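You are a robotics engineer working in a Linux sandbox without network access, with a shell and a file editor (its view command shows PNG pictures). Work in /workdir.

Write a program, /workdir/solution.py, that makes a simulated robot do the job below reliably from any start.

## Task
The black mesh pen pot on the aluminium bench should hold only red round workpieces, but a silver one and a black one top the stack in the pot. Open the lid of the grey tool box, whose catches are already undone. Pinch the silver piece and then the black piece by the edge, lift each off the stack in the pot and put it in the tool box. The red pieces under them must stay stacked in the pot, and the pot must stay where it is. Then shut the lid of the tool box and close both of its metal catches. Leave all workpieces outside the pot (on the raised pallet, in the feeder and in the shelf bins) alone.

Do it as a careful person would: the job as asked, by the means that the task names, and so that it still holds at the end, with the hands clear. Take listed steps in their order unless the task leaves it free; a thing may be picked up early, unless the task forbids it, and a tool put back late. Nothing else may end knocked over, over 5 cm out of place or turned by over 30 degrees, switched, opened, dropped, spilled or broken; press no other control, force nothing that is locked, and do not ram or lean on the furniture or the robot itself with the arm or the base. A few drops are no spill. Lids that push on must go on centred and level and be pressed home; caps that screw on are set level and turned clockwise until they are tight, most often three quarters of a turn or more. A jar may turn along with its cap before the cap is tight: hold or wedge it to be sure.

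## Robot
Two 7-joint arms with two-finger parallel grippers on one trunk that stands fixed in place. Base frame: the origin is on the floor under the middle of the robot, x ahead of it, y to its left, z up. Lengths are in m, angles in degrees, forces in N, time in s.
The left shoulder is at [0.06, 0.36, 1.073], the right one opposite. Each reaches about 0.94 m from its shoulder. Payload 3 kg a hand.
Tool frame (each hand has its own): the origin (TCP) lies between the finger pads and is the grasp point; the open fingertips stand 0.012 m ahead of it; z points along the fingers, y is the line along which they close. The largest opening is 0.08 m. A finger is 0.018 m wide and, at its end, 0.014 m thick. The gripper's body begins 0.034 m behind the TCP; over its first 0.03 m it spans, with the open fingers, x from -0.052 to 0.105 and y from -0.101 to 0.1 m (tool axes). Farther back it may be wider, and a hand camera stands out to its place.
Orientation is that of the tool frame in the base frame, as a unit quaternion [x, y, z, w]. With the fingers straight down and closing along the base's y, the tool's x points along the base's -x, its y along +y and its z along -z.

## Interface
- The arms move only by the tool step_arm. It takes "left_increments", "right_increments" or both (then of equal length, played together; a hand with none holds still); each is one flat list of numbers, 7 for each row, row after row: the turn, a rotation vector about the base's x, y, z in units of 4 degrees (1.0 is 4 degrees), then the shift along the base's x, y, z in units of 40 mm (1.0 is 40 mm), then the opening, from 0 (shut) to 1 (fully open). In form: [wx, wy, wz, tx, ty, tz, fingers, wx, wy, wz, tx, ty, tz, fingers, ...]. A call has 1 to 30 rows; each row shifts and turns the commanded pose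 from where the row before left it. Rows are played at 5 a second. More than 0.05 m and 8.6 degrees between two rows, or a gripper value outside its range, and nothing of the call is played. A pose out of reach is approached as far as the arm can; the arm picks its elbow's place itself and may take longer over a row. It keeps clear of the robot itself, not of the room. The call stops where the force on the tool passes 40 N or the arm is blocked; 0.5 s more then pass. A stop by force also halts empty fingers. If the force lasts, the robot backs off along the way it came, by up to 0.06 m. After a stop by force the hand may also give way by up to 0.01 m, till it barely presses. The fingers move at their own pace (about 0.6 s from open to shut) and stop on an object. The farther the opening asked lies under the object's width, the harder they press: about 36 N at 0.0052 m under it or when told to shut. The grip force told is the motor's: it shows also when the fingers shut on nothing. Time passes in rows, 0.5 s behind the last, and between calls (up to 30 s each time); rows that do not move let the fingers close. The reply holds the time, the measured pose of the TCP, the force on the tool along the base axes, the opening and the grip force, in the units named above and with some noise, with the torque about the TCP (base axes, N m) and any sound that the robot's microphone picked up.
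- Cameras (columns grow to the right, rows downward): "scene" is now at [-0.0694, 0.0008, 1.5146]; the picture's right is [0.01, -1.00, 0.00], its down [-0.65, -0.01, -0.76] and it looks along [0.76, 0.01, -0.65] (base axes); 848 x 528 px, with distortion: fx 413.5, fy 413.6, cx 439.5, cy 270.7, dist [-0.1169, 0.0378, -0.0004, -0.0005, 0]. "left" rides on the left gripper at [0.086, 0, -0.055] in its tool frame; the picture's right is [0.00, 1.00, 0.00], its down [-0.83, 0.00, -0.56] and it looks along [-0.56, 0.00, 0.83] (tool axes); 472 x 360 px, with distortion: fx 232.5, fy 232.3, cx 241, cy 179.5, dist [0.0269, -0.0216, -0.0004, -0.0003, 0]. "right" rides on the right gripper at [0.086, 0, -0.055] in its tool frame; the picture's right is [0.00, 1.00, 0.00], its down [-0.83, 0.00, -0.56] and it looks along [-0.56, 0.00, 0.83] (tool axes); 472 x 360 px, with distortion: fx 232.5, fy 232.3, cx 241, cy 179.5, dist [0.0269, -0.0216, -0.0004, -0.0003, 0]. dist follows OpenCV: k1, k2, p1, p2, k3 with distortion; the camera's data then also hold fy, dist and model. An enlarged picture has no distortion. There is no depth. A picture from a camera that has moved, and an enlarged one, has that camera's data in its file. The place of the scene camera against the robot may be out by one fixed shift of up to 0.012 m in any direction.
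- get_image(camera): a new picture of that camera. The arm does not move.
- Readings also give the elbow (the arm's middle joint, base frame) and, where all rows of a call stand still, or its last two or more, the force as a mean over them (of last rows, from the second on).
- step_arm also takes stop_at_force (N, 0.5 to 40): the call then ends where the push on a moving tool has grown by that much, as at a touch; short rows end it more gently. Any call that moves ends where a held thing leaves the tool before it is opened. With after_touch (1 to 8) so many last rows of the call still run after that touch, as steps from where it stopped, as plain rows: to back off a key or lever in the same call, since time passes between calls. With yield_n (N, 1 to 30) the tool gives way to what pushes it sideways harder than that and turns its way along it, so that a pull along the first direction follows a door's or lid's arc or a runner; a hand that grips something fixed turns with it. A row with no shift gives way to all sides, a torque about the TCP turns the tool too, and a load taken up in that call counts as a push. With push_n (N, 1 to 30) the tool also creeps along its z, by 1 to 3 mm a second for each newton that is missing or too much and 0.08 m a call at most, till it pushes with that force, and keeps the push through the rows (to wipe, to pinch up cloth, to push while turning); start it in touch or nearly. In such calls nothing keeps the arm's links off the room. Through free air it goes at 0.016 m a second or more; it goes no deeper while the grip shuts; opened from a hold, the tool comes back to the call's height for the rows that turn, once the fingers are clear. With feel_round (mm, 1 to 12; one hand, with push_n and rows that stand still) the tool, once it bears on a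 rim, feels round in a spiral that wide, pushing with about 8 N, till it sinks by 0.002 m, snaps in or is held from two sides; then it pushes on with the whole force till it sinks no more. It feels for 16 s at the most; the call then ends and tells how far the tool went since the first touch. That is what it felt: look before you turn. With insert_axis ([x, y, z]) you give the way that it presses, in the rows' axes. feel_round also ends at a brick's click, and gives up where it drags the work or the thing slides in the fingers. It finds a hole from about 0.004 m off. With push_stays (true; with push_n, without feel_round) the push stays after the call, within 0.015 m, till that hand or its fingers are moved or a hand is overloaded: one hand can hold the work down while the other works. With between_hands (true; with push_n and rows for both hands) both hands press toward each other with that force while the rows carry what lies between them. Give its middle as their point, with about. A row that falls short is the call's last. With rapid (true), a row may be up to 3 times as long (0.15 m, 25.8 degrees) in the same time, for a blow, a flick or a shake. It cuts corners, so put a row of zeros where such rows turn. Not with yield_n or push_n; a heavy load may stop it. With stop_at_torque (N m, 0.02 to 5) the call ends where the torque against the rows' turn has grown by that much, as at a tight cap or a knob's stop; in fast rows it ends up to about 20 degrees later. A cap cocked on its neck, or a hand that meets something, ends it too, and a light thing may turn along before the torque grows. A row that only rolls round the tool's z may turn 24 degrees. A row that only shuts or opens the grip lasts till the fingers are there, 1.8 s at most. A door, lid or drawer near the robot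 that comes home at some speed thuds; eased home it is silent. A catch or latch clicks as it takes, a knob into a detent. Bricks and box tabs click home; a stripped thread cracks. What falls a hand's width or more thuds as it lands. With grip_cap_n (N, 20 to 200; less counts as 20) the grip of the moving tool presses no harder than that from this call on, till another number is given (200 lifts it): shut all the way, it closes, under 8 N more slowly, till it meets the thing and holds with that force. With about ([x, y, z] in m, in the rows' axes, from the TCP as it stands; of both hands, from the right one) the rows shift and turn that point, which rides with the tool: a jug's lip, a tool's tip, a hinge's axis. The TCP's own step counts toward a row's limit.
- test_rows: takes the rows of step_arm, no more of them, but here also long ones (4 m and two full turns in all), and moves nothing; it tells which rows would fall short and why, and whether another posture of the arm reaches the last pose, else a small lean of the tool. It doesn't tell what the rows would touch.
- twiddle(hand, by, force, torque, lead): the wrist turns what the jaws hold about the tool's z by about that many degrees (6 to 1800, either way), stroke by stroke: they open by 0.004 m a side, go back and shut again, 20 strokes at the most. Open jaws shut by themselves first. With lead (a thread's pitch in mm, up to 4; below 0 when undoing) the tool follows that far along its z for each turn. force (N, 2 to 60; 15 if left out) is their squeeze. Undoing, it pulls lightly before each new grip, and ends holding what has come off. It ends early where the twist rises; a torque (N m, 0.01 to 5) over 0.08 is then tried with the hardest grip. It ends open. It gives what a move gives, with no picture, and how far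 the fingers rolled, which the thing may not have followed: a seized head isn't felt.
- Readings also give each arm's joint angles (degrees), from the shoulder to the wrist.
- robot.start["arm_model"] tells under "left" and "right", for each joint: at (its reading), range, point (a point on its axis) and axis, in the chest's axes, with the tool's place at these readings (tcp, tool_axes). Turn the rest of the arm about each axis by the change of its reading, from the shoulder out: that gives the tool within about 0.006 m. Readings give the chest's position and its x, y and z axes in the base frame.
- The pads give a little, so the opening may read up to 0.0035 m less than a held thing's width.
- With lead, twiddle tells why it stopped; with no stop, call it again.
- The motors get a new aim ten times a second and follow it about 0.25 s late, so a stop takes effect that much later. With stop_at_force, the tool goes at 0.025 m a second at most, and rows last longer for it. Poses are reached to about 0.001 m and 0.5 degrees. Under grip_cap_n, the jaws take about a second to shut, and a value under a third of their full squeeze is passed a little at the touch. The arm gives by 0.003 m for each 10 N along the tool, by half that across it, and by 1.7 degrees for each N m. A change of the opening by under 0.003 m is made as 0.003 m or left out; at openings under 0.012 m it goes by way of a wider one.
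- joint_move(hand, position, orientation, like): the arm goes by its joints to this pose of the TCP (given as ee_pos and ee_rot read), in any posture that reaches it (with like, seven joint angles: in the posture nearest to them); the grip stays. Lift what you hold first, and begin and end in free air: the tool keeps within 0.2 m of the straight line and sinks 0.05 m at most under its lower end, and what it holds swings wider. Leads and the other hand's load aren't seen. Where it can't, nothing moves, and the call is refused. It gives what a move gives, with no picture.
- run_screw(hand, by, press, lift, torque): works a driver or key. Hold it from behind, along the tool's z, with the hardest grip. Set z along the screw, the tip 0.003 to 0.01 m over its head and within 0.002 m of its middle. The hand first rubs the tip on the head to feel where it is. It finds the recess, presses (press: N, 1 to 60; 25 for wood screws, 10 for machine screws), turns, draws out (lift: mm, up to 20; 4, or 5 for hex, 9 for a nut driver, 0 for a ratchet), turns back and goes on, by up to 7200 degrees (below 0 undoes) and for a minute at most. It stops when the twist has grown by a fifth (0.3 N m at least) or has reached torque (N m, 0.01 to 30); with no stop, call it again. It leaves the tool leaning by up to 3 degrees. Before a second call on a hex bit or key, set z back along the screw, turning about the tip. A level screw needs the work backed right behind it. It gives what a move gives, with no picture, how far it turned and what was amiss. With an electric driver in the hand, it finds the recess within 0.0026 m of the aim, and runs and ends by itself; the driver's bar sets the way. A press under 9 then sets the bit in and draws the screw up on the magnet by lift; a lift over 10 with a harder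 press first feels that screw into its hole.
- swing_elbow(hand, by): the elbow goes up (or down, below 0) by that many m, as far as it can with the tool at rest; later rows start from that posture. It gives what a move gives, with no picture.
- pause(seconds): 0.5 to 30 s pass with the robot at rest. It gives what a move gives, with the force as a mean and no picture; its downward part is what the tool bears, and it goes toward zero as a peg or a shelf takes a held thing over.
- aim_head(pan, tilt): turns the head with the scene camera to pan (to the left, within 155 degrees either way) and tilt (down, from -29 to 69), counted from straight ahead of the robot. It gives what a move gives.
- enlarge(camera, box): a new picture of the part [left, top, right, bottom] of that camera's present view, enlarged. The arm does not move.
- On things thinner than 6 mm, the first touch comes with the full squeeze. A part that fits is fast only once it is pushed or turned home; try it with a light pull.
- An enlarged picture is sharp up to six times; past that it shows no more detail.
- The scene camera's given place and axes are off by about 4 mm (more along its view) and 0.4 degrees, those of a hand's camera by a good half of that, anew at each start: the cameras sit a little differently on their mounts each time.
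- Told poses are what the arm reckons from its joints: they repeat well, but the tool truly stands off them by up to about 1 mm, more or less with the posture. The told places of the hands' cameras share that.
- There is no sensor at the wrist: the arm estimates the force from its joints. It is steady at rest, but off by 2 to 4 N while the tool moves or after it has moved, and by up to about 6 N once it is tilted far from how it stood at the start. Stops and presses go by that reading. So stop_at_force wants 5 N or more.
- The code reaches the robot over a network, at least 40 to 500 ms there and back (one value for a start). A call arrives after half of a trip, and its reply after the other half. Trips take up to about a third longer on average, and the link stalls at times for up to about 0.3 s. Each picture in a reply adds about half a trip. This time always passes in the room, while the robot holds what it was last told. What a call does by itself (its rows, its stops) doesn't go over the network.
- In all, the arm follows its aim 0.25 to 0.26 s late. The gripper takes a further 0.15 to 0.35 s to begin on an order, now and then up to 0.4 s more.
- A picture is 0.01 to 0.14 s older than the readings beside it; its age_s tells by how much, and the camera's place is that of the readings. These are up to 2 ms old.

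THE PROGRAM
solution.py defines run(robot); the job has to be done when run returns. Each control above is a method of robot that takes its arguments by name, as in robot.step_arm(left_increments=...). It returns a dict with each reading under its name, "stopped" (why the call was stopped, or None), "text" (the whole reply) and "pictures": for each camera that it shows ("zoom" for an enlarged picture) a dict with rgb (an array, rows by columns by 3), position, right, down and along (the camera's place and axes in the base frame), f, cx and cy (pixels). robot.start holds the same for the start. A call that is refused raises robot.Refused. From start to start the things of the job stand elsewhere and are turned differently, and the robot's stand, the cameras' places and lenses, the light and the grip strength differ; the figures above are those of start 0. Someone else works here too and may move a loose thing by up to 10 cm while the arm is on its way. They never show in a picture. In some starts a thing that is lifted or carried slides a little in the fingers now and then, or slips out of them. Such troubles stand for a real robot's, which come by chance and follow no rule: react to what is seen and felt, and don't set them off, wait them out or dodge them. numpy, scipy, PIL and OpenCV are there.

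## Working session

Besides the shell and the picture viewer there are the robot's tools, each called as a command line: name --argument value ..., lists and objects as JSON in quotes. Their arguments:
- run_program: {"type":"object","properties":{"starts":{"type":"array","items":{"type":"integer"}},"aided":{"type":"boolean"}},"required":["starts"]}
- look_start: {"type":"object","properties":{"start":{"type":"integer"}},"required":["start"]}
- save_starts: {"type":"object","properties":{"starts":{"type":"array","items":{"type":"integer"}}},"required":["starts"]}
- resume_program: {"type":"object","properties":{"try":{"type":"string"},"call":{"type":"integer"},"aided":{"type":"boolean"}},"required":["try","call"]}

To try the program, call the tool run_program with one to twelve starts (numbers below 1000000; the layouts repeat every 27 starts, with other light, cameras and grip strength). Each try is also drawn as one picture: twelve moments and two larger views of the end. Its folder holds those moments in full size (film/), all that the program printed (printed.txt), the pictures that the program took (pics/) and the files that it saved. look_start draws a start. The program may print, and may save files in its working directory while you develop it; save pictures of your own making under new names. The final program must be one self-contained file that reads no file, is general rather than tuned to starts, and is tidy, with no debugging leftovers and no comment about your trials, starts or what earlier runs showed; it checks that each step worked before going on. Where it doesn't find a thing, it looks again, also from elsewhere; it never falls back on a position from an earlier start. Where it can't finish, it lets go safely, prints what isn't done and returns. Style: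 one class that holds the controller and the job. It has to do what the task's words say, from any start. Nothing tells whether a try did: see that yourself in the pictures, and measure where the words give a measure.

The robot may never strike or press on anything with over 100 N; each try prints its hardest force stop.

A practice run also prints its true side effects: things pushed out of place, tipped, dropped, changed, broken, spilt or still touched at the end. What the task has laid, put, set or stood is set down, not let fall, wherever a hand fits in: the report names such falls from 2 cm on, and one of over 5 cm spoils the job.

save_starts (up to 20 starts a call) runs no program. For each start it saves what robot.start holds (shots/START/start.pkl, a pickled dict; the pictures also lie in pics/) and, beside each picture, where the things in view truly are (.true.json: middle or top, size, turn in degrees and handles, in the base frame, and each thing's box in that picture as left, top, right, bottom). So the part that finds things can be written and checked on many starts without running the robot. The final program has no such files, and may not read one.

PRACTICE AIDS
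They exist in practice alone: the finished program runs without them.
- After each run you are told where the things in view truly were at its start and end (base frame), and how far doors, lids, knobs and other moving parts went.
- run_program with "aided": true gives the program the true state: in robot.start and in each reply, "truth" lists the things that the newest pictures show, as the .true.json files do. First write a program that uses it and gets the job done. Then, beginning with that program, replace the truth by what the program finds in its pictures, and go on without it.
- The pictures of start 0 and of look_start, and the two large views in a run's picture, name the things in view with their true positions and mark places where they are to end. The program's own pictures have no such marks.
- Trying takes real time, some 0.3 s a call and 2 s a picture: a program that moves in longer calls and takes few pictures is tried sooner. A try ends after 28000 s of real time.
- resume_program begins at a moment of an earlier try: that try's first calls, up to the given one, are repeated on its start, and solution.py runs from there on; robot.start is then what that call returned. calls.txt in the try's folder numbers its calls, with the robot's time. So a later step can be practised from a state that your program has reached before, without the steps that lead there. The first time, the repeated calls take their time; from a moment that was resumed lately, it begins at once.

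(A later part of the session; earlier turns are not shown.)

```bash
cd /workdir; cat src/30* src/40*
```

```text
    # ------------------------------------------------------------------ pictures

    def read_picture(self, camera, picture):
        rgb = picture['rgb'].astype(np.float32)
        return Record(camera=camera, eye=np.array(picture['position']), rgb=cv2.GaussianBlur(rgb, (0, 0), 1.0),
                      axes=np.array([picture[key] for key in ('right', 'down', 'along')]),
                      focal=np.array([picture['f'], picture.get('fy', picture['f'])]),
                      centre=np.array([picture['cx'], picture['cy']]), dist=picture.get('dist', np.zeros(5)),
                      shade=np.log(cv2.GaussianBlur(rgb.mean(2), (0, 0), 0.8) + 25),
                      robot=np.concatenate([self.own_balls(hand, camera) for hand in HANDS]),
                      tool=self.pose(camera) if camera in HANDS else None, width=self.reading.get(camera + '_width'))

    def project(self, shot, points, state=None):
        """Pixels of points in the base frame, and whether they lie in the picture."""
        state = self.state if state is None else state
        error = state[CAMERA[shot.camera]] + state[VIEW]
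        local = (points - shot.eye) @ shot.axes.T - error[:3]
        local = local - np.cross(np.radians(error[3:]), local)
        x, y = np.moveaxis(np.clip(local[..., :2] / np.maximum(local[..., 2:], 0.01), -1.6, 1.6), -1, 0)
        k1, k2, p1, p2, k3 = shot.dist
        r2 = x * x + y * y
        scale = 1 + r2 * (k1 + r2 * (k2 + r2 * k3))
        pixels = np.stack([x * scale + 2 * p1 * x * y + p2 * (r2 + 2 * x * x),
                           y * scale + 2 * p2 * x * y + p1 * (r2 + 2 * y * y)], -1) * shot.focal + shot.centre
        inside = ((pixels > 3) & (pixels < np.array(shot.shade.shape[::-1]) - 4)).all(-1)
        return pixels, inside & (local[..., 2] > 0.02) & (r2 < 2.4)

    @staticmethod
    def sample(image, pixels):
        pixels = np.asarray(pixels, np.float32)
        values = cv2.remap(image, pixels.reshape(len(pixels), -1, 2), None, cv2.INTER_LINEAR,
                           borderMode=cv2.BORDER_REPLICATE)
        return values.reshape(pixels.shape[:-1] + image.shape[2:])

    def tint(self, shot, points, channels):
        """How far some colour channels outweigh the others at points (rows, columns, 3)."""
        pixels, inside = self.project(shot, points)
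        rgb = self.sample(shot.rgb, pixels)
        excess = rgb[..., channels].min(-1) - np.delete(rgb, channels, -1).max(-1)
        return inside * np.maximum(excess, 0) / (rgb.sum(-1) + 30)

    def unhidden(self, shot, points, by_pieces=True):
        """Which points are hidden neither by the robot nor by the box or the pieces."""
        rays = unit(shot.eye - points)
        reach = length(shot.eye - points)[:, None]
        starts = points + 0.003 * rays
        balls = np.vstack([shot.robot, self.piece_balls()]) if by_pieces else shot.robot
        offsets = balls[None, :, :3] - starts[:, None]
        depth = np.clip((offsets * rays[:, None]).sum(-1), 0, reach)
        clear = (length(offsets - depth[..., None] * rays[:, None]) > balls[:, 3]).all(1)
        for part, blocks in self.solids().items() if self.box_found else ():
            axes, origin = self.frame(part)
            hits = (np.array(blocks) - ((starts - origin) @ axes)[:, None, None]) / (rays @ axes + 1e-9)[:, None, None]
            enter, leave = hits.min(2).max(-1), hits.max(2).min(-1)
            clear &= ~((leave > np.maximum(enter, 0)) & (enter < reach)).any(1)
        return clear

    def mark_points(self, shot, marks, state=None):
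        """Points, edge directions and bright sides of marks, in the base frame."""
        frames = {part: shot.tool[::-1] if part == 'tool' else self.frame(part, state)
                  for part in {mark.part for mark in marks}}
        return (np.vstack([m.points @ frames[m.part][0].T + frames[m.part][1] for m in marks]),
                np.vstack([m.along @ frames[m.part][0].T for m in marks]),
                np.vstack([m.bright @ frames[m.part][0].T for m in marks]))

    def edge_profiles(self, shot, marks, reach):
        """Edge strength across each visible mark, `reach` pixels to either side."""
        points, along, bright = self.mark_points(shot, marks)
        pixels, seen = self.project(shot, points)
        if marks[0].part != 'tool':
            seen &= self.unhidden(shot, points, marks[0].part != 'piece')
        index = np.flatnonzero(seen)
        if not len(index):
            return None
        tangent = unit(self.project(shot, points + 0.001 * along)[0] - pixels)[index]
        normal = tangent @ [[0, 1], [-1, 0]]
        side = np.sign(((self.project(shot, points + 0.001 * bright)[0] - pixels)[index] * normal).sum(-1))[:, None]
        steps = np.arange(-np.ceil(reach) - 1, np.ceil(reach) + 1.1, 0.5)
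        strip = (pixels[index, None, None] + steps[:, None, None] * normal[:, None, None]
                 + np.arange(-2, 3)[:, None] * tangent[:, None, None])
        profile = self.sample(shot.shade, strip).mean(-1)
        slope = profile[:, 4:] - profile[:, :-4]
        return Record(index=index, pixels=pixels[index], normal=normal, steps=steps[2:-2],
                      strength=np.where(side == 0, np.abs(slope), np.maximum(side * slope, 0)),
                      scale=shot.focal[0] / length(points[index] - shot.eye))

    def find_edges(self, shot, marks, reach):
        """For each visible mark, the offset (pixels) and the contrast of the edge that suits it best."""
        edges = self.edge_profiles(shot, marks, reach)
        if edges is None:
            return None
        before, here, after = edges.strength[:, :-2], edges.strength[:, 1:-1], edges.strength[:, 2:]
        peaks = np.where((here > before) & (here >= after), here, 0)
        best = np.argmax(np.sqrt(peaks) * np.exp(-(edges.steps[1:-1] / reach) ** 2), axis=1)
        pick = np.arange(len(best)), best
        bend = np.minimum(before[pick] - 2 * here[pick] + after[pick], -1e-6)
        edges.offset = edges.steps[1:-1][best] + np.clip(0.25 * (before[pick] - after[pick]) / bend, -0.25, 0.25)
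        edges.contrast = np.clip((peaks[pick] - 0.015) / 0.04, 0, 1)
        return edges

    def agreement(self, shots, outline):
        """How many marks of `outline(shot)` have an edge in their place, and how many are visible."""
        matched = total = 0.0
        for shot in shots:
            edges = self.find_edges(shot, outline(shot), 4)
            if edges is not None:
                matched += (edges.contrast * np.exp(-(edges.offset / (1.2 + 0.001 * edges.scale)) ** 2)).sum()
                total += len(edges.index)
        return matched, total

    def loosen(self, places, spread):
        """Forget what is known of some entries of the estimate, beyond the given spread."""
        self.spread[places, :] = 0
        self.spread[:, places] = 0
        self.spread[places, places] = np.square(spread)

    def refine(self, shot, marks, slack=0.006):
        """Update the estimate from one picture (a robust, iterated Kalman step on the edges)."""
        self.state[VIEW] = 0
        self.loosen(VIEW, [1e-6] * 6 if marks[0].part == 'tool' else [0.0004] * 3 + [0.06] * 3)
        prior, prior_weight = self.state.copy(), np.linalg.inv(self.spread)
        others = [i for name in CAMERA if name != shot.camera for i in CAMERA[name]]
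        free = [i for i in range(len(prior)) if i not in others]
        scale = shot.focal[0] / length(self.mark_points(shot, marks)[0] - shot.eye).min()
        weight = prior_weight
        for reach in np.geomspace(np.clip(slack * scale, 3, 25), 2.5, 6):
            edges = self.find_edges(shot, marks, reach)
            if edges is None:
                break
            slopes = np.zeros((len(edges.index), len(prior)))
            for i in free:
                nudged = self.state + 1e-4 * np.eye(len(prior))[i]
                pixels = self.project(shot, self.mark_points(shot, marks, nudged)[0][edges.index], nudged)[0]
                slopes[:, i] = ((pixels - edges.pixels) * edges.normal).sum(-1) / 1e-4
            noise = 1.0 + (0.0002 if marks[0].part == 'tool' else 0.0015) * edges.scale
            step = np.zeros(len(prior))
            for tolerance in np.array([1.0, 0.5, 0.3, 0.3]) * reach:
                trust = edges.contrast / (1 + ((edges.offset - slopes @ step) / tolerance) ** 2) ** 2 / noise ** 2
                weight = prior_weight + slopes.T @ (trust[:, None] * slopes)
                step = np.linalg.solve(weight, slopes.T @ (trust * edges.offset) + prior_weight @ (prior - self.state))
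            self.state += step
        self.spread = np.linalg.inv(weight)
        self.state[VIEW] = 0

    def scan(self, shot, marks, shifts, blur):
        """How well the marks meet edges in a picture when they are moved by each of the shifts."""
        points, along, bright = self.mark_points(shot, marks)
        points = points + shifts[:, None]
        pixels, inside = self.project(shot, points)
        normal = unit(self.project(shot, points + 0.001 * along)[0] - pixels) @ [[0, 1], [-1, 0]]
        side = np.sign(((self.project(shot, points + 0.001 * bright)[0] - pixels) * normal).sum(-1))
        shade = cv2.GaussianBlur(shot.shade, (0, 0), blur)
        slopes = np.dstack([cv2.Sobel(shade, -1, *order, scale=blur / 4) for order in ((1, 0), (0, 1))])
        across = (self.sample(slopes, pixels) * normal).sum(-1)
        return (np.tanh(4 * np.where(side == 0, np.abs(across), side * across)) * inside).mean(1)

    def top_view(self, shot, image, grid, height):
        """A picture drawn onto a level plane, and where the camera sees that plane."""
        points = np.dstack([grid, np.full(grid.shape[:2], self.state[BENCH] + height)])
        pixels, inside = self.project(shot, points)
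        return self.sample(image, pixels), inside

    def search_box(self, shots, centre, reach, yaws):
        """Likely poses of the box, from the votes of its level edges over a grid of places."""
        cell, border = 0.005, 66
        count = int(reach / cell)
        ticks = np.arange(-count - border, count + border + 1) * cell
        grid = np.dstack(np.meshgrid(centre[0] + ticks, centre[1] + ticks))
        places = grid[border:-border, border:-border]

        def gather(image, points):
            cells = np.rint(points[:, :2] / cell).astype(int) + border
            return sum(image[j:j + 2 * count + 1, i:i + 2 * count + 1] for i, j in cells)

        level = self.state.copy()
        level[BOX], level[BENCH] = 0, 0
        shut = self.state[LID] < 2
        marks = self.shell_marks()
        if shut:
            marks += [self.line('lid', (0.007 * side, -0.07, HANDLE_TOP - 0.006), (0.007 * side, 0.07, HANDLE_TOP - 0.006),
                                side * EX, spacing=0.006) for side in (-1, 1)]
        marks = [self.mark_points(None, [mark], level) for mark in marks]
        marks = [mark for mark in marks if abs(mark[1][0, 2]) < 0.05]
        plain_height = LID_TOP if shut else RIM
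        plain = np.array([(u, v, 0) for u in (-0.075, -0.05, 0.05, 0.075) for v in np.linspace(-0.17, 0.17, 9)])
        votes = np.zeros((len(yaws),) + places.shape[:2], np.float32)
        for shot in shots:
            slopes = {}
            for height in {round(points[0, 2], 3) for points, _, _ in marks} | {plain_height}:
                view, inside = self.top_view(shot, shot.shade, grid, height)
                slopes[height] = [cv2.Sobel(view, -1, *order, scale=0.25) * inside for order in ((1, 0), (0, 1))]
            rough = cv2.blur(np.minimum(np.hypot(*slopes[plain_height]) / np.float32(0.1), 1), (3, 3))
            for vote, axes in zip(votes, turn(EZ, yaws)):
                vote -= (2.0 if shut else 0.5) * gather(rough, plain @ axes.T)
                for points, along, bright in marks:
                    tangent, normal = np.float32(axes @ along[0]), np.float32(axes @ np.cross(along[0], EZ))
                    slope_x, slope_y = slopes[round(points[0, 2], 3)]
                    across = normal[0] * slope_x + normal[1] * slope_y
                    side = float(np.sign((axes @ bright[0]) @ normal - bright[0, 2]))
                    edge = side * across / 2 if side else np.abs(across)
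                    edge = np.clip(10 * (edge - np.abs(tangent[0] * slope_x + tangent[1] * slope_y)), 0, 1)
                    total = gather(cv2.dilate(edge, np.ones((3, 3))), points[::2] @ axes.T)
                    if bright[0, 2]:
                        total *= (shot.eye[:2] - places - (axes @ points[0])[:2]) @ normal[:2] > 0
                    vote += total
        poses = []
        for _ in range(3):
            k, j, i = np.unravel_index(np.argmax(votes), votes.shape)
            poses.append(np.append(places[j, i], yaws[k]))
            votes[np.abs((yaws - yaws[k] + 90) % 180 - 90) < 10, max(j - 5, 0):j + 6, max(i - 5, 0):i + 6] = -1e9
        return poses

    # ------------------------------------------------------------------ the arms' geometry

    def read_arm(self, hand):
        model = self.reading['arm_model'][hand]
        chest, origin = np.array(self.reading['chest axes']), np.array(self.reading['chest position'])
        low, high = np.array(model['range'], float).T
        low[3] = max(low[3], ELBOW_STRETCHED)
        return Record(at=np.array(model['at']), low=low, high=high, side=1 if hand == 'left' else -1,
                      points=np.array(model['point']) @ chest + origin, axes=unit(np.array(model['axis']) @ chest),
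                      tcp=np.array(model['tcp']) @ chest + origin,
                      tool=Rotation.from_matrix((np.array(model['tool_axes']) @ chest).T).as_matrix())

    def pose(self, hand):
        return np.array(self.reading[hand + '_ee_pos']), Rotation.from_quat(self.reading[hand + '_ee_rot']).as_matrix()

    def joints(self, hand):
        return np.array(self.reading[hand + '_joint angles'], float)

    def chain(self, hand, joints):
        """TCP, tool axes, and the point and axis of each joint; broadcasts over postures."""
        arm = self.arms[hand]
        rotation, shift = np.broadcast_to(np.eye(3), joints.shape[:-1] + (3, 3)), 0
        points, axes = [], []
        for j in range(7):
            points.append(rotation @ arm.points[j] + shift)
            axes.append(rotation @ arm.axes[j])
            rotation = rotation @ turn(arm.axes[j], joints[..., j] - arm.at[j])
            shift = points[-1] - rotation @ arm.points[j]
        return rotation @ arm.tcp + shift, rotation @ arm.tool, np.stack(points, -2), np.stack(axes, -2)

    def reach(self, hand, joints, point, axes, steps, relax=False):
        """Postures that reach tool poses with the least joint motion, and by how much they miss.

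        With `relax`, spare freedom is used to get away from the ends of the joints."""
        arm = self.arms[hand]
        for step in range(steps + 1):
            tcp, tool, points, joint_axes = self.chain(hand, joints)
            error = np.concatenate([point - tcp, 0.3 * turn_between(tool, axes)], -1)
            if step == steps:
                return joints, length(error)
            rates = np.concatenate([np.cross(joint_axes, tcp[..., None, :] - points), 0.3 * joint_axes], -1)
            jacobian = np.swapaxes(rates, -1, -2)
            drift = np.zeros_like(joints)
            if relax and step < steps - 4:
                drift = 0.008 * (np.maximum(arm.low + 35 - joints, 0) - np.maximum(joints - arm.high + 35, 0))
            wanted = (error - apply(jacobian, drift))[..., None]
            change = np.degrees(drift + (rates @ np.linalg.solve(jacobian @ rates + 2e-4 * np.eye(6), wanted))[..., 0])
            change *= 20 / np.maximum(np.abs(change).max(-1, keepdims=True), 20)
            joints = np.clip(joints + change, arm.low, arm.high)

    def postures(self, hand, points, axes):
        """Several elbow-up postures for each tool pose, in a new first dimension."""
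        arm = self.arms[hand]
        wrist = points - 0.2 * axes[..., 2] - arm.points[1]
        bearing = np.degrees(np.arctan2(wrist[..., 1], wrist[..., 0])) * np.sign(arm.axes[0, 2])
        seeds = np.array([(0, 0, 0, 110, 0, 70, 0), (45, 25, -45, 110, 0, 70, 0), (-45, 25, 45, 110, 0, 70, 0),
                          (70, -25, -70, 110, 0, 70, 0), (-70, -25, 70, 110, 0, 70, 0)], float)
        joints = seeds[:, None] + bearing[:, None] * np.eye(7)[0]
        _, tool, _, joint_axes = self.chain(hand, joints)
        upright = Rotation.from_rotvec(np.cross(tool[..., 2], axes[..., 2]).reshape(-1, 3)).as_matrix()
        tool = upright.reshape(tool.shape) @ tool
        roll = np.arctan2((tool[..., 1] * axes[..., 0]).sum(-1), (tool[..., 0] * axes[..., 0]).sum(-1))
        roll = np.degrees(roll) * np.sign(arm.axes[6] @ arm.tool[:, 2])
        middle = (arm.low[6] + arm.high[6]) / 2
        joints[..., 6] = (roll - middle + 180) % 360 - 180 + middle
        return self.reach(hand, np.clip(joints, arm.low, arm.high), points, axes, 22, relax=True)

    def rest_posture(self, hand):
        """Out of the way at its own side, with the hand's camera on the bench in front."""
        side = self.arms[hand].side
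        axes = turn(EZ, -55 * side) @ turn(EY, -15) @ DOWN
        return self.postures(hand, (REST_POINT * [1, side, 1])[None], axes[None])[0][0, 0]

    @staticmethod
    def finger_balls(point, axes, opening):
        shape = np.array([(0, side * (opening / 2 + y), z, 0.0105) for side in (-1, 1)
                          for y, z in ((0.006, 0.003), (0.012, -0.012), (0.017, -0.027))])
        return place_balls(shape, point, axes)

    def arm_balls(self, hand, points, axes):
        """The links from the base to the wrist as balls (x, y, z, radius)."""
        shoulder, upper, elbow, wrist = (points[..., j, :] for j in (1, 2, 3, 4))
        forearm = axes[..., 4, :] * np.sign((axes[..., 4, :] * (wrist - elbow)).sum(-1))[..., None]
        plate = -self.arms[hand].side * axes[..., 5, :]
        balls = [(shoulder - 0.25 * EZ, 0.09), (shoulder - 0.13 * EZ, 0.075), ((shoulder + upper) / 2, 0.07), (upper, 0.065)]
        balls += [(joint + side * 0.055 * axes[..., j, :], 0.07) for joint, j in ((shoulder, 1), (elbow, 3)) for side in (-1, 1)]
        balls += [(wrist - back * forearm + out * plate, radius) for back, out, radius in
                  ((0.36, 0, 0.066), (0.29, 0, 0.066), (0.22, 0.015, 0.066), (0.16, 0.065, 0.042), (0.11, 0.08, 0.038),
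                   (0.06, 0.085, 0.04), (0, 0.075, 0.06), (0, 0.03, 0.058), (0, -0.005, 0.056))]
        return np.stack([np.concatenate([centre, np.full(centre.shape[:-1] + (1,), radius)], -1)
                         for centre, radius in balls], -2)

    def own_balls(self, hand, camera=None):
        """An arm as it stands; for its own camera, only the fingers."""
        point, axes = self.pose(hand)
        balls = [self.finger_balls(point, axes, self.reading[hand + '_width'])]
        if camera != hand:
            balls += [place_balls(HAND_BALLS, point, axes), self.arm_balls(hand, *self.chain(hand, self.joints(hand))[2:])]
        return np.vstack(balls)

    def piece_balls(self):
        """The stack and any piece in a hand as balls."""
        heights = np.linspace(STACK_FOOT, self.stack_top() - 0.85 * PIECE_RADIUS, 15 * self.pot_found)
        balls = [np.c_[self.locate('pot', np.outer(heights, EZ)), np.full(len(heights), 0.97 * PIECE_RADIUS)]]
        return np.vstack(balls + [place_balls(np.append(self.held[hand].middle, 0.023)[None], *self.pose(hand))
                                  for hand in HANDS if self.held[hand]])

    def stack_top(self):
        return STACK_FOOT + self.stacked * PIECE_HEIGHT

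    def gap(self, balls, lid=None, ignore=()):
        """Least distance from a set of balls to the things of the job and the bench."""
        centres = balls[..., :3]
        nearest = np.full(centres.shape[:-1], 1.0) if 'bench' in ignore else centres[..., 2] - self.state[BENCH]
        solids = self.solids() if self.box_found and 'box' not in ignore else {}
        if self.panel_found:
            solids['panel'] = PANEL_BLOCKS
        for part, blocks in solids.items():
            axes, origin = self.frame(part, angle=lid if part == 'lid' else None)
            local = (centres - origin[..., None, :]) @ axes
            for low, high in blocks:
                x, y, z = (np.maximum(np.maximum(low[k] - local[..., k], local[..., k] - high[k]), 0) for k in range(3))
                nearest = np.minimum(nearest, np.sqrt(x * x + y * y + z * z))
        columns = [(place, PIECE_RADIUS + 0.008, 2 * PIECE_HEIGHT) for place in self.stowed.values()]
        if self.pot_found and 'pot' not in ignore:
            columns += [(self.state[POT], POT_RADIUS, POT_HEIGHT), (self.state[POT], PIECE_RADIUS, self.stack_top())]
        for foot, radius, height in columns:
            nearest = np.minimum(nearest, np.hypot(np.maximum(length(centres[..., :2] - foot[:2]) - radius, 0),
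                                                   np.maximum(centres[..., 2] - self.state[BENCH] - height, 0)))
        return (nearest - balls[..., 3]).min(-1)

    def robot_gap(self, hand, balls, other_joints=None):
        """Least distance from a set of balls to the other arm and the head's mast."""
        other = HANDS[hand == 'left']
        tcp, tool, points, axes = self.chain(other, self.rest[other] if other_joints is None else other_joints)
        others = np.vstack([self.arm_balls(other, points, axes), place_balls(HAND_HULL, tcp, tool), MAST_BALLS])
        nearest = 1.0
        for ball in others:
            nearest = np.minimum(nearest, length(balls[..., :3] - ball[:3]) - ball[3])
        return (nearest - balls[..., 3]).min(-1)

    def lowness(self, balls):
        """How far a set of balls dips towards whatever else stands on the bench round the box."""
        axes, origin = self.frame('body')
        local = (balls[..., :3] - origin) @ axes
        away = length(np.maximum(np.abs(local[..., :2]) - [HALF_U, HALF_V], 0)) + balls[..., 3]
        return np.maximum(np.minimum(away - 0.04, CLUTTER_HEIGHT) - local[..., 2] + balls[..., 3], 0).max(-1)

    # ------------------------------------------------------------------ planning

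    def choose(self, route, choices, hands=HANDS):
        """Rank the ways `route(*choice)` of doing a step, each with an arm and its posture."""
        ways = [route(*choice) for choice in choices]
        first = ways[0]
        points, axes = np.array([way.points for way in ways]), np.array([way.axes for way in ways])
        hand_balls = place_balls(HAND_BALLS, points, axes)
        finger_balls = np.array([self.finger_balls(way.points, way.axes, way.opening) for way in ways])
        gaps = np.minimum(self.gap(hand_balls, first.lid), self.gap(finger_balls, first.lid, first.touches)).min(1)
        costs = np.array([way.cost for way in ways]) + 4 * shortfall(gaps, 0.022)
        costs += 25 * self.lowness(hand_balls).max(1)
        free = np.flatnonzero((gaps > 0.003) & np.isfinite(costs))
        if not len(free):
            return []
        points, axes, plans = points[free], axes[free], []
        for hand in hands:
            arm = self.arms[hand]
            middle = len(first.points) // 2
            joints, miss = self.postures(hand, points[:, middle], axes[:, middle])
            seed, way = np.nonzero(miss < 0.002)
            if not len(way):
                continue
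            path = np.repeat(joints[seed, way][:, None], len(first.points), 1)
            miss = np.zeros(path.shape[:2])
            for k in [*range(middle - 1, -1, -1), *range(middle + 1, len(first.points))]:
                path[:, k], miss[:, k] = self.reach(hand, path[:, k + np.sign(middle - k)], points[way, k], axes[way, k], 3)
            margin = np.minimum(path - arm.low, arm.high - path).min((1, 2))
            good = (miss.max(1) < 0.001) & (margin > 3)
            path, margin, way = path[good], margin[good], way[good]
            if not len(way):
                continue
            tcp, tool, joint_points, joint_axes = self.chain(hand, path)
            links = self.arm_balls(hand, joint_points, joint_axes)[..., 2:, :]
            link_gaps = self.gap(links, first.lid).min(1)
            own_gaps = self.robot_gap(hand, np.concatenate([links, place_balls(HAND_HULL, tcp, tool)], -2)[:, ::2]).min(1)
            total = (costs[free[way]] + 3 * shortfall(margin, 22) + 4 * shortfall(link_gaps, 0.06)
                     + 4 * shortfall(own_gaps, 0.08) + 25 * self.lowness(links[..., 2:, :]).max(1)
                     + 0.002 * np.abs(np.diff(path, axis=1)).sum((1, 2)))
            for failed in self.failed_plans:
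                total += 3 * (failed.hand == hand) * shortfall(np.abs(path[:, 0] - failed.path[0]).max(1), 50)
            plans += [Record(hand=hand, choice=choices[free[way[i]]], path=path[i], cost=total[i], info=(gaps[free[way[i]]]*1e3, link_gaps[i]*1e3, own_gaps[i]*1e3, margin[i]))
                      for i in np.flatnonzero((link_gaps > 0.012) & (own_gaps > 0.02))]
        return sorted(plans, key=lambda plan: self.effort(plan, self.joints(plan.hand)))

    @staticmethod
    def effort(plan, joints):
        """The cost of a plan together with the way to its start from a posture."""
        return plan.cost + 0.003 * np.abs(plan.path[0] - joints).sum()

    def posture_gap(self, hand, joints):
        """Least distance of the whole arm from everything, in each of the postures."""
        tcp, tool, points, axes = self.chain(hand, joints)
        links = self.arm_balls(hand, points, axes)[..., 2:, :]
        balls = [links, place_balls(HAND_BALLS, tcp, tool), self.finger_balls(tcp, tool, self.opening[hand])]
        if self.held[hand]:
            balls.append(place_balls(np.append(self.held[hand].middle, 0.024)[None], tcp, tool))
        hull = np.concatenate([links, place_balls(HAND_HULL, tcp, tool)], -2)
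        return np.minimum(self.gap(np.concatenate(balls, -2)),
                          self.robot_gap(hand, hull, self.joints(HANDS[hand == 'left'])))

    def find_path(self, hand, goal):
        """Postures that lead from where the arm is to a goal posture, through free air."""
        start = self.joints(hand)
        ends = np.array([start, goal])
        end_gaps = self.posture_gap(hand, ends)
        nodes = [start, goal, self.rest[hand]]
        seeds = np.array([start, (start + goal) / 2, goal])
        tcp, tool = self.chain(hand, seeds)[:2]
        inward = unit((self.arms[hand].points[1] - tcp) * [1, 1, 0])
        for up, back in ((0.05, 0), (0.12, 0), (0.2, 0.03), (0.3, 0.08), (0.06, 0.1), (0.15, 0.15), (0.4, 0.2)):
            target = tcp + back * inward
            target[:, 2] = np.minimum(target[:, 2] + up, np.maximum(target[:, 2], REST_POINT[2]))
            nodes += list(self.reach(hand, seeds, target, tool, 8)[0])
        nodes = np.array(nodes)
        nodes = nodes[(np.arange(len(nodes)) < 2) | (self.posture_gap(hand, nodes) > 0.01)]
        places = self.chain(hand, nodes)[0]
        costs = 0.15 + length(places[:, None] - places) + 0.003 * length(nodes[:, None] - nodes)
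        checked = set()
        while True:
            totals, before = dijkstra(costs, indices=0, return_predecessors=True)
            if totals[1] > 500:
                raise self.Trouble('no free path for the arm')
            path = [1]
            while path[0] != 0:
                path.insert(0, before[path[0]])
            legs = set(zip(path, path[1:])) - checked
            if not legs:
                return nodes[path]
            for a, b in legs:
                between = np.linspace(nodes[a], nodes[b], 8 + int(np.abs(nodes[a] - nodes[b]).max() / 2))
                from_ends = length(self.chain(hand, between)[0][:, None] - places[:2])
                wanted = np.minimum((end_gaps - 0.002 + 0.25 * from_ends).min(1), 0.05)
                gaps = self.posture_gap(hand, between)
                lack = (wanted - gaps).max()
                costs[a, b] += 1000 if gaps.min() < min(0.008, end_gaps.min() - 0.002) else 100 * max(lack, 0)
                checked.add((a, b))
```

```bash
cd /workdir; cat src/50* src/60*
```

```text
    # ------------------------------------------------------------------ routes of the tool

    def box_route(self, points, axes, opening, touches, cost, lid=None):
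        """A route given in the box's frame, in the base frame; the fingers may come near what it `touches`."""
        points = self.locate('body', np.array(points))
        axes = np.broadcast_to(self.frame('body')[0] @ axes, (len(points), 3, 3))
        return Record(points=points, axes=axes, opening=opening, touches=touches, cost=cost, lid=lid)

    def lid_route(self, end, roll, lean_shut, lean_open, standoff):
        """Pinch the lid's tab by its ends and swing it to an angle; the tab turns between the pads."""
        angles = np.append(np.linspace(self.state[LID], end + np.sign(self.state[LID] - end) * 3, 11), end)
        leans = lean_shut + (lean_open - lean_shut) * angles / LID_OPEN
        swing, axes = turn(EY, angles), turn(EY, -leans) @ DOWN
        points = HINGE + apply(swing, TAB - HINGE) - apply(axes, (-0.006, 0, 0.009))
        tips = points[:, None] + apply(axes[:, None], np.linspace(FINGERTIP * [-1, 0, 1], FINGERTIP * [1, 0, 1], 10))
        tips = (tips - HINGE) @ swing + HINGE
        too_deep = np.where(tips[..., 2] > LID_FOOT, tips[..., 0] + HALF_U + 0.002, 0).max(1)
        points -= np.maximum(too_deep, 0)[:, None] * swing[..., 0]
        points = [points[0] - standoff * axes[0, :, 2], *points, points[-1] - 0.035 * axes[-1, :, 2]]
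        keep = [0, *range(len(angles)), -1]
        cost = ((lean_shut - 38) / 25) ** 2 + (max(lean_open + 15, 0) / 25) ** 2 + 0.3 * (roll != 0) + 15 * (0.07 - standoff)
        return self.box_route(points, axes[keep] @ turn(EZ, roll), FULL_WIDTH, ('box',), cost, angles[keep])

    def catch_route(self, catch, roll, lean, side_lean, finger):
        """Bring a finger (0: both, shut) under a catch's lip and tip the catch up till it snaps over."""
        axes = turn(EX, side_lean) @ turn(EY, -lean) @ DOWN @ turn(EZ, roll)
        corners = FINGERTIP * np.array([(-1, -1, 1), (-1, 1, 1), (1, -1, 1), (1, 1, 1)])
        if finger:
            corners[:, 1] = (corners[:, 1] + finger * (FULL_WIDTH + FINGERTIP[1])) / 2
        corners = apply(axes, corners)
        facing = unit(np.cross(axes[:, 2], EY))
        leading = np.exp((corners @ facing - (corners @ facing).max()) / 0.0007)
        contact = leading @ corners / leading.sum() - 0.010 * axes[:, 2]
        swing = turn(-EY, np.linspace(CATCH_OPEN, 2, 8))
        points = apply(swing, (-CATCH_LIP, 0, CATCH_LENGTH - 0.001)) - contact
        too_deep = ((points[:, None] + corners) @ swing)[..., 0].max(1) + CATCH_FACE
        points -= np.maximum(too_deep, 0)[:, None] * swing[..., 0]
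        under = points[0] - 0.011 * unit(facing * np.sign(facing[2]))
        points = [under - 0.085 * axes[:, 2], under - 0.04 * axes[:, 2], under, *points,
                  points[-1] - 0.025 * EX - 0.035 * axes[:, 2]]
        cost = ((lean - 38) / 13) ** 2 + (side_lean / 35) ** 2 + 0.4 * abs(np.sin(np.radians(roll))) + 0.8 * abs(finger)
        if finger * axes[0, 1] < -0.01:
            cost = np.inf
        return self.box_route(points + self.catch_pivot(catch), axes, abs(finger) * FULL_WIDTH, ('box',), cost)

    def pick_route(self, yaw, lean):
        """Come down on the piece till the fingertips are past its middle, or on the pot's rim."""
        axes = turn(EZ, yaw) @ turn(EY, -lean) @ DOWN
        middle, axis = self.state[PIECE[:3]], unit(self.state[PIECE[3:]])
        in_pot = length(middle - self.locate('pot', POT_HEIGHT * EZ)) < POT_RADIUS + 0.015
        rest = self.state[BENCH] + (POT_HEIGHT if in_pot else WALL)
        pad = (np.clip(lean / 15, -1, 1) * 0.005, 0, FINGERTIP[2])
        lowest = (axes @ (FINGERTIP * [np.sign(lean), 0, 1]))[2]
        grip = np.append((middle - axes @ pad)[:2], max(middle[2] - 0.008, rest) - lowest)
        points = [grip - back * axes[:, 2] for back in (0.07, 0.03, 0)]
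        points += [grip - back * axes[:, 2] + 0.004 * EZ for back in (0, 0.025, 0.07)]
        skew = np.degrees(np.arcsin(min(abs(axes[:, 1] @ axis), 1)))
        hold = Record(middle=(middle - grip) @ axes, axis=axis @ axes, width=2 * PIECE_RADIUS if skew < 45 else PIECE_HEIGHT)
        return Record(points=np.array(points), axes=np.array([axes] * len(points)), opening=hold.width + 0.016,
                      touches=('pot', 'bench') if in_pot else ('bench',), lid=None, hold=hold,
                      cost=(lean / 14) ** 2 + (min(skew, 93 - skew) / 6) ** 2, on_rim=in_pot and rest > middle[2] - 0.008)

    def stow_route(self, hold, u, v, yaw, lean, side_lean):
        """Set a piece on the box's floor; `hold` gives its middle and axis in the tool frame."""
        axes = turn(EZ, yaw) @ turn(EY, -lean) @ turn(EX, side_lean) @ DOWN
        tilt = np.arccos(min(abs((axes @ hold.axis)[2]), 1))
        middle = np.array([u, v, WALL + PIECE_HEIGHT / 2 * np.cos(tilt) + PIECE_RADIUS * np.sin(tilt)])
        point = middle - axes @ hold.middle
        point[2] = max(point[2], WALL + np.abs(axes[2]) @ (FINGERTIP + hold.width / 2 * EY))
        points = [point + height * unit(EZ - axes[:, 2]) for height in (0.15, 0.10, 0.06)] + [point + 0.02 * EZ, point]
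        cost = (np.degrees(min(tilt, np.pi / 2 - tilt)) / 12) ** 2
        if any(length(self.locate('body', middle)[:2] - place) < 3 * PIECE_RADIUS for place in self.stowed.values()):
            cost = np.inf
        return self.box_route(points, axes, hold.width + 0.016, ('box', 'bench'), cost)

    def view_route(self, target, distance, away_from, yaw, lean):
        """Hold a hand's camera on a point, at a slant and with nothing in between."""
        axes = turn(EZ, yaw) @ turn(EY, -lean) @ DOWN
        sight = axes @ LENS_AXIS
        eye = target - distance * sight
        cost = ((np.degrees(np.arccos(min(-sight[2], 1))) - 22) / 15) ** 2 + 8 * shortfall(length(unit(away_from - target) + sight), 0.9)
        if self.box_found and not self.unhidden(Record(eye=eye, robot=MAST_BALLS), target[None], False)[0]:
            cost = np.inf
        return Record(points=(eye - axes @ LENS)[None], axes=axes[None], opening=FULL_WIDTH, touches=(), lid=None, cost=cost)

    def lid_plans(self, end):
        choices = list(itertools.product([end], (0, 180), (22, 28, 34, 41, 50), (-50, -35, -20, -5, 8, 18), (0.07, 0.04)))
        return self.choose(self.lid_route, choices)

    def catch_plans(self, catch):
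        choices = list(itertools.product([catch], (0, 180, 90, -90, 35, -35, 145, -145), (28, 34, 41, 50),
                                         range(-48, 49, 16), (0, -1, 1)))
        return self.choose(self.catch_route, choices)

    def view_plans(self, target, distance, away_from):
        choices = list(itertools.product([target], [distance], [away_from], range(0, 360, 20), range(-40, 21, 10)))
        return self.choose(self.view_route, choices, [hand for hand in HANDS if not self.held[hand]])

    def stow_plans(self, hand, hold):
        choices = list(itertools.product([hold], (-0.055, -0.04, -0.025, -0.01, 0.01, 0.025, 0.04), (-0.075, -0.03, 0.03, 0.075),
                                         (0, 180), range(-24, 25, 8), (0, -14, 14)))
        return self.choose(self.stow_route, choices, [hand])

    def pick_plans(self):
        """Ways to pick the piece up, ranked together with the best way to stow it afterwards."""
        axis = self.state[PIECE[3:]]
        yaws = np.degrees(np.arctan2(axis[1], axis[0])) + np.arange(0, 360, 10)
        ranked, stows = [], {}
        for plan in self.choose(self.pick_route, list(itertools.product(yaws, range(-40, 41, 8)))):
            if ranked and plan.cost > ranked[0].cost - 1:
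                continue
            hold = self.pick_route(*plan.choice).hold
            kind = (plan.hand, *np.rint(8 * hold.axis))
            if kind not in stows:
                stows[kind] = self.stow_plans(plan.hand, hold)
            if stows[kind]:
                plan.cost += min(self.effort(stow, plan.path[-1]) for stow in stows[kind])
                ranked = sorted(ranked + [plan], key=lambda known: self.effort(known, self.joints(known.hand)))
        return ranked

    # ------------------------------------------------------------------ motion

    def command(self, control, **arguments):
        """Call a control of the robot that gives readings; tell whether it ran to its end."""
        try:
            self.reading = getattr(self.robot, control)(**arguments)
        except self.robot.Refused as refusal:
            raise self.Trouble(f'{control} was refused: {refusal}') from None
        self.clicked |= 'click' in self.reading['text']
        return not self.reading['stopped']

    def follow(self, hand, points, axes, speed=0.1, **options):
        """Lead the tool through poses at a speed (m/s); tell whether it went without a stop."""
        point, tool = self.pose(hand)
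        rows = []
        for next_point, next_tool in zip(points, axes):
            shift, spin = next_point - point, np.degrees(turn_between(tool, next_tool))
            count = int(max(length(shift) / (speed * ROW_TIME), length(spin) / ROW_TURN)) + 1
            rows += [[*spin / count / ROW_TURN, *shift / count / ROW_SHIFT, self.opening[hand] / FULL_WIDTH]] * count
            point, tool = next_point, next_tool
        arrived = all(self.command('step_arm', **{hand + '_increments': chunk.ravel().tolist()}, **options)
                      for chunk in np.array_split(np.array(rows), (len(rows) - 1) // MOST_ROWS + 1))
        self.check_hold(hand)
        return arrived

    def move(self, hand, points, axes, speed=0.1, **options):
        """Lead the tool through poses and make sure that it arrives."""
        if not self.follow(hand, points, axes, speed, **options):
            raise self.Trouble(f'the {hand} hand was stopped: {self.reading["stopped"]}')
        point, tool = self.pose(hand)
        if length(points[-1] - point) > 0.007 or length(turn_between(tool, axes[-1])) > np.radians(4):
            raise self.Trouble(f'the {hand} hand fell short of its aim')

    def settle(self, hand, point, axes):
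        """Take out what is left of the error in the tool's place."""
        for _ in range(2):
            if length(point - self.pose(hand)[0]) > 0.0007:
                self.move(hand, [point], [axes])

    def grip(self, hand, opening, **options):
        """Move the fingers, and give the width that they then have."""
        self.opening[hand] = opening
        self.command('step_arm', **{hand + '_increments': [0.0] * 6 + [opening / FULL_WIDTH]}, **options)
        return self.reading[hand + '_width']

    def swing(self, hand, goal, splits=2):
        """Move the joints evenly to a posture nearby; in shorter steps or by rows, if that is refused."""
        point, axes = self.chain(hand, goal)[:2]
        try:
            arrived = self.command('joint_move', hand=hand, position=point.tolist(), like=goal.tolist(),
                                   orientation=Rotation.from_matrix(axes).as_quat().tolist())
        except self.Trouble:
            between = np.linspace(self.joints(hand), goal, 4)[1:]
            if not splits:
                return self.move(hand, *self.chain(hand, between)[:2])
            for joints in between:
                self.swing(hand, joints, splits - 1)
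            return None
        self.check_hold(hand)
        if not arrived:
            raise self.Trouble(f'the {hand} arm was stopped: {self.reading["stopped"]}')
        return None

    def travel(self, hand, goal):
        """Bring an arm to a posture through free air."""
        path = self.find_path(hand, goal)
        for start, end in zip(path, path[1:]):
            count = int(np.abs((end - start) * [1, 1, 1, 1, 1, 1, 0.5]).max() / 35) + 1
            for joints in np.linspace(start, end, count + 1)[1:]:
                self.way_out[hand] = self.pose(hand)
                self.swing(hand, joints)
        self.way_out[hand] = None

    def park(self, hand):
        if np.abs(self.joints(hand) - self.rest[hand]).max() > 3:
            self.travel(hand, self.rest[hand])

    def check_hold(self, hand):
        """Make sure that the piece is still between the fingers."""
        hold = self.held[hand]
        if hold and (abs(self.reading[hand + '_width'] - hold.width) > 0.006 or 'left the tool' in str(self.reading['stopped'])):
            self.held[hand], self.way_out[hand], self.fell_at = None, None, self.pose(hand)[0]
            raise self.Trouble('the piece is not between the fingers')

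    def back_off(self):
        """Let go of all but a held piece, and take the hands back the way they came."""
        for hand in HANDS:
            if self.way_out[hand] is not None:
                if not self.held[hand] and self.reading[hand + '_width'] > self.opening[hand] + 0.003:
                    self.grip(hand, min(self.reading[hand + '_width'] + 0.016, FULL_WIDTH))
                point, axes = self.way_out[hand]
                self.way_out[hand] = None
                self.follow(hand, [point], [axes], speed=0.06)
```

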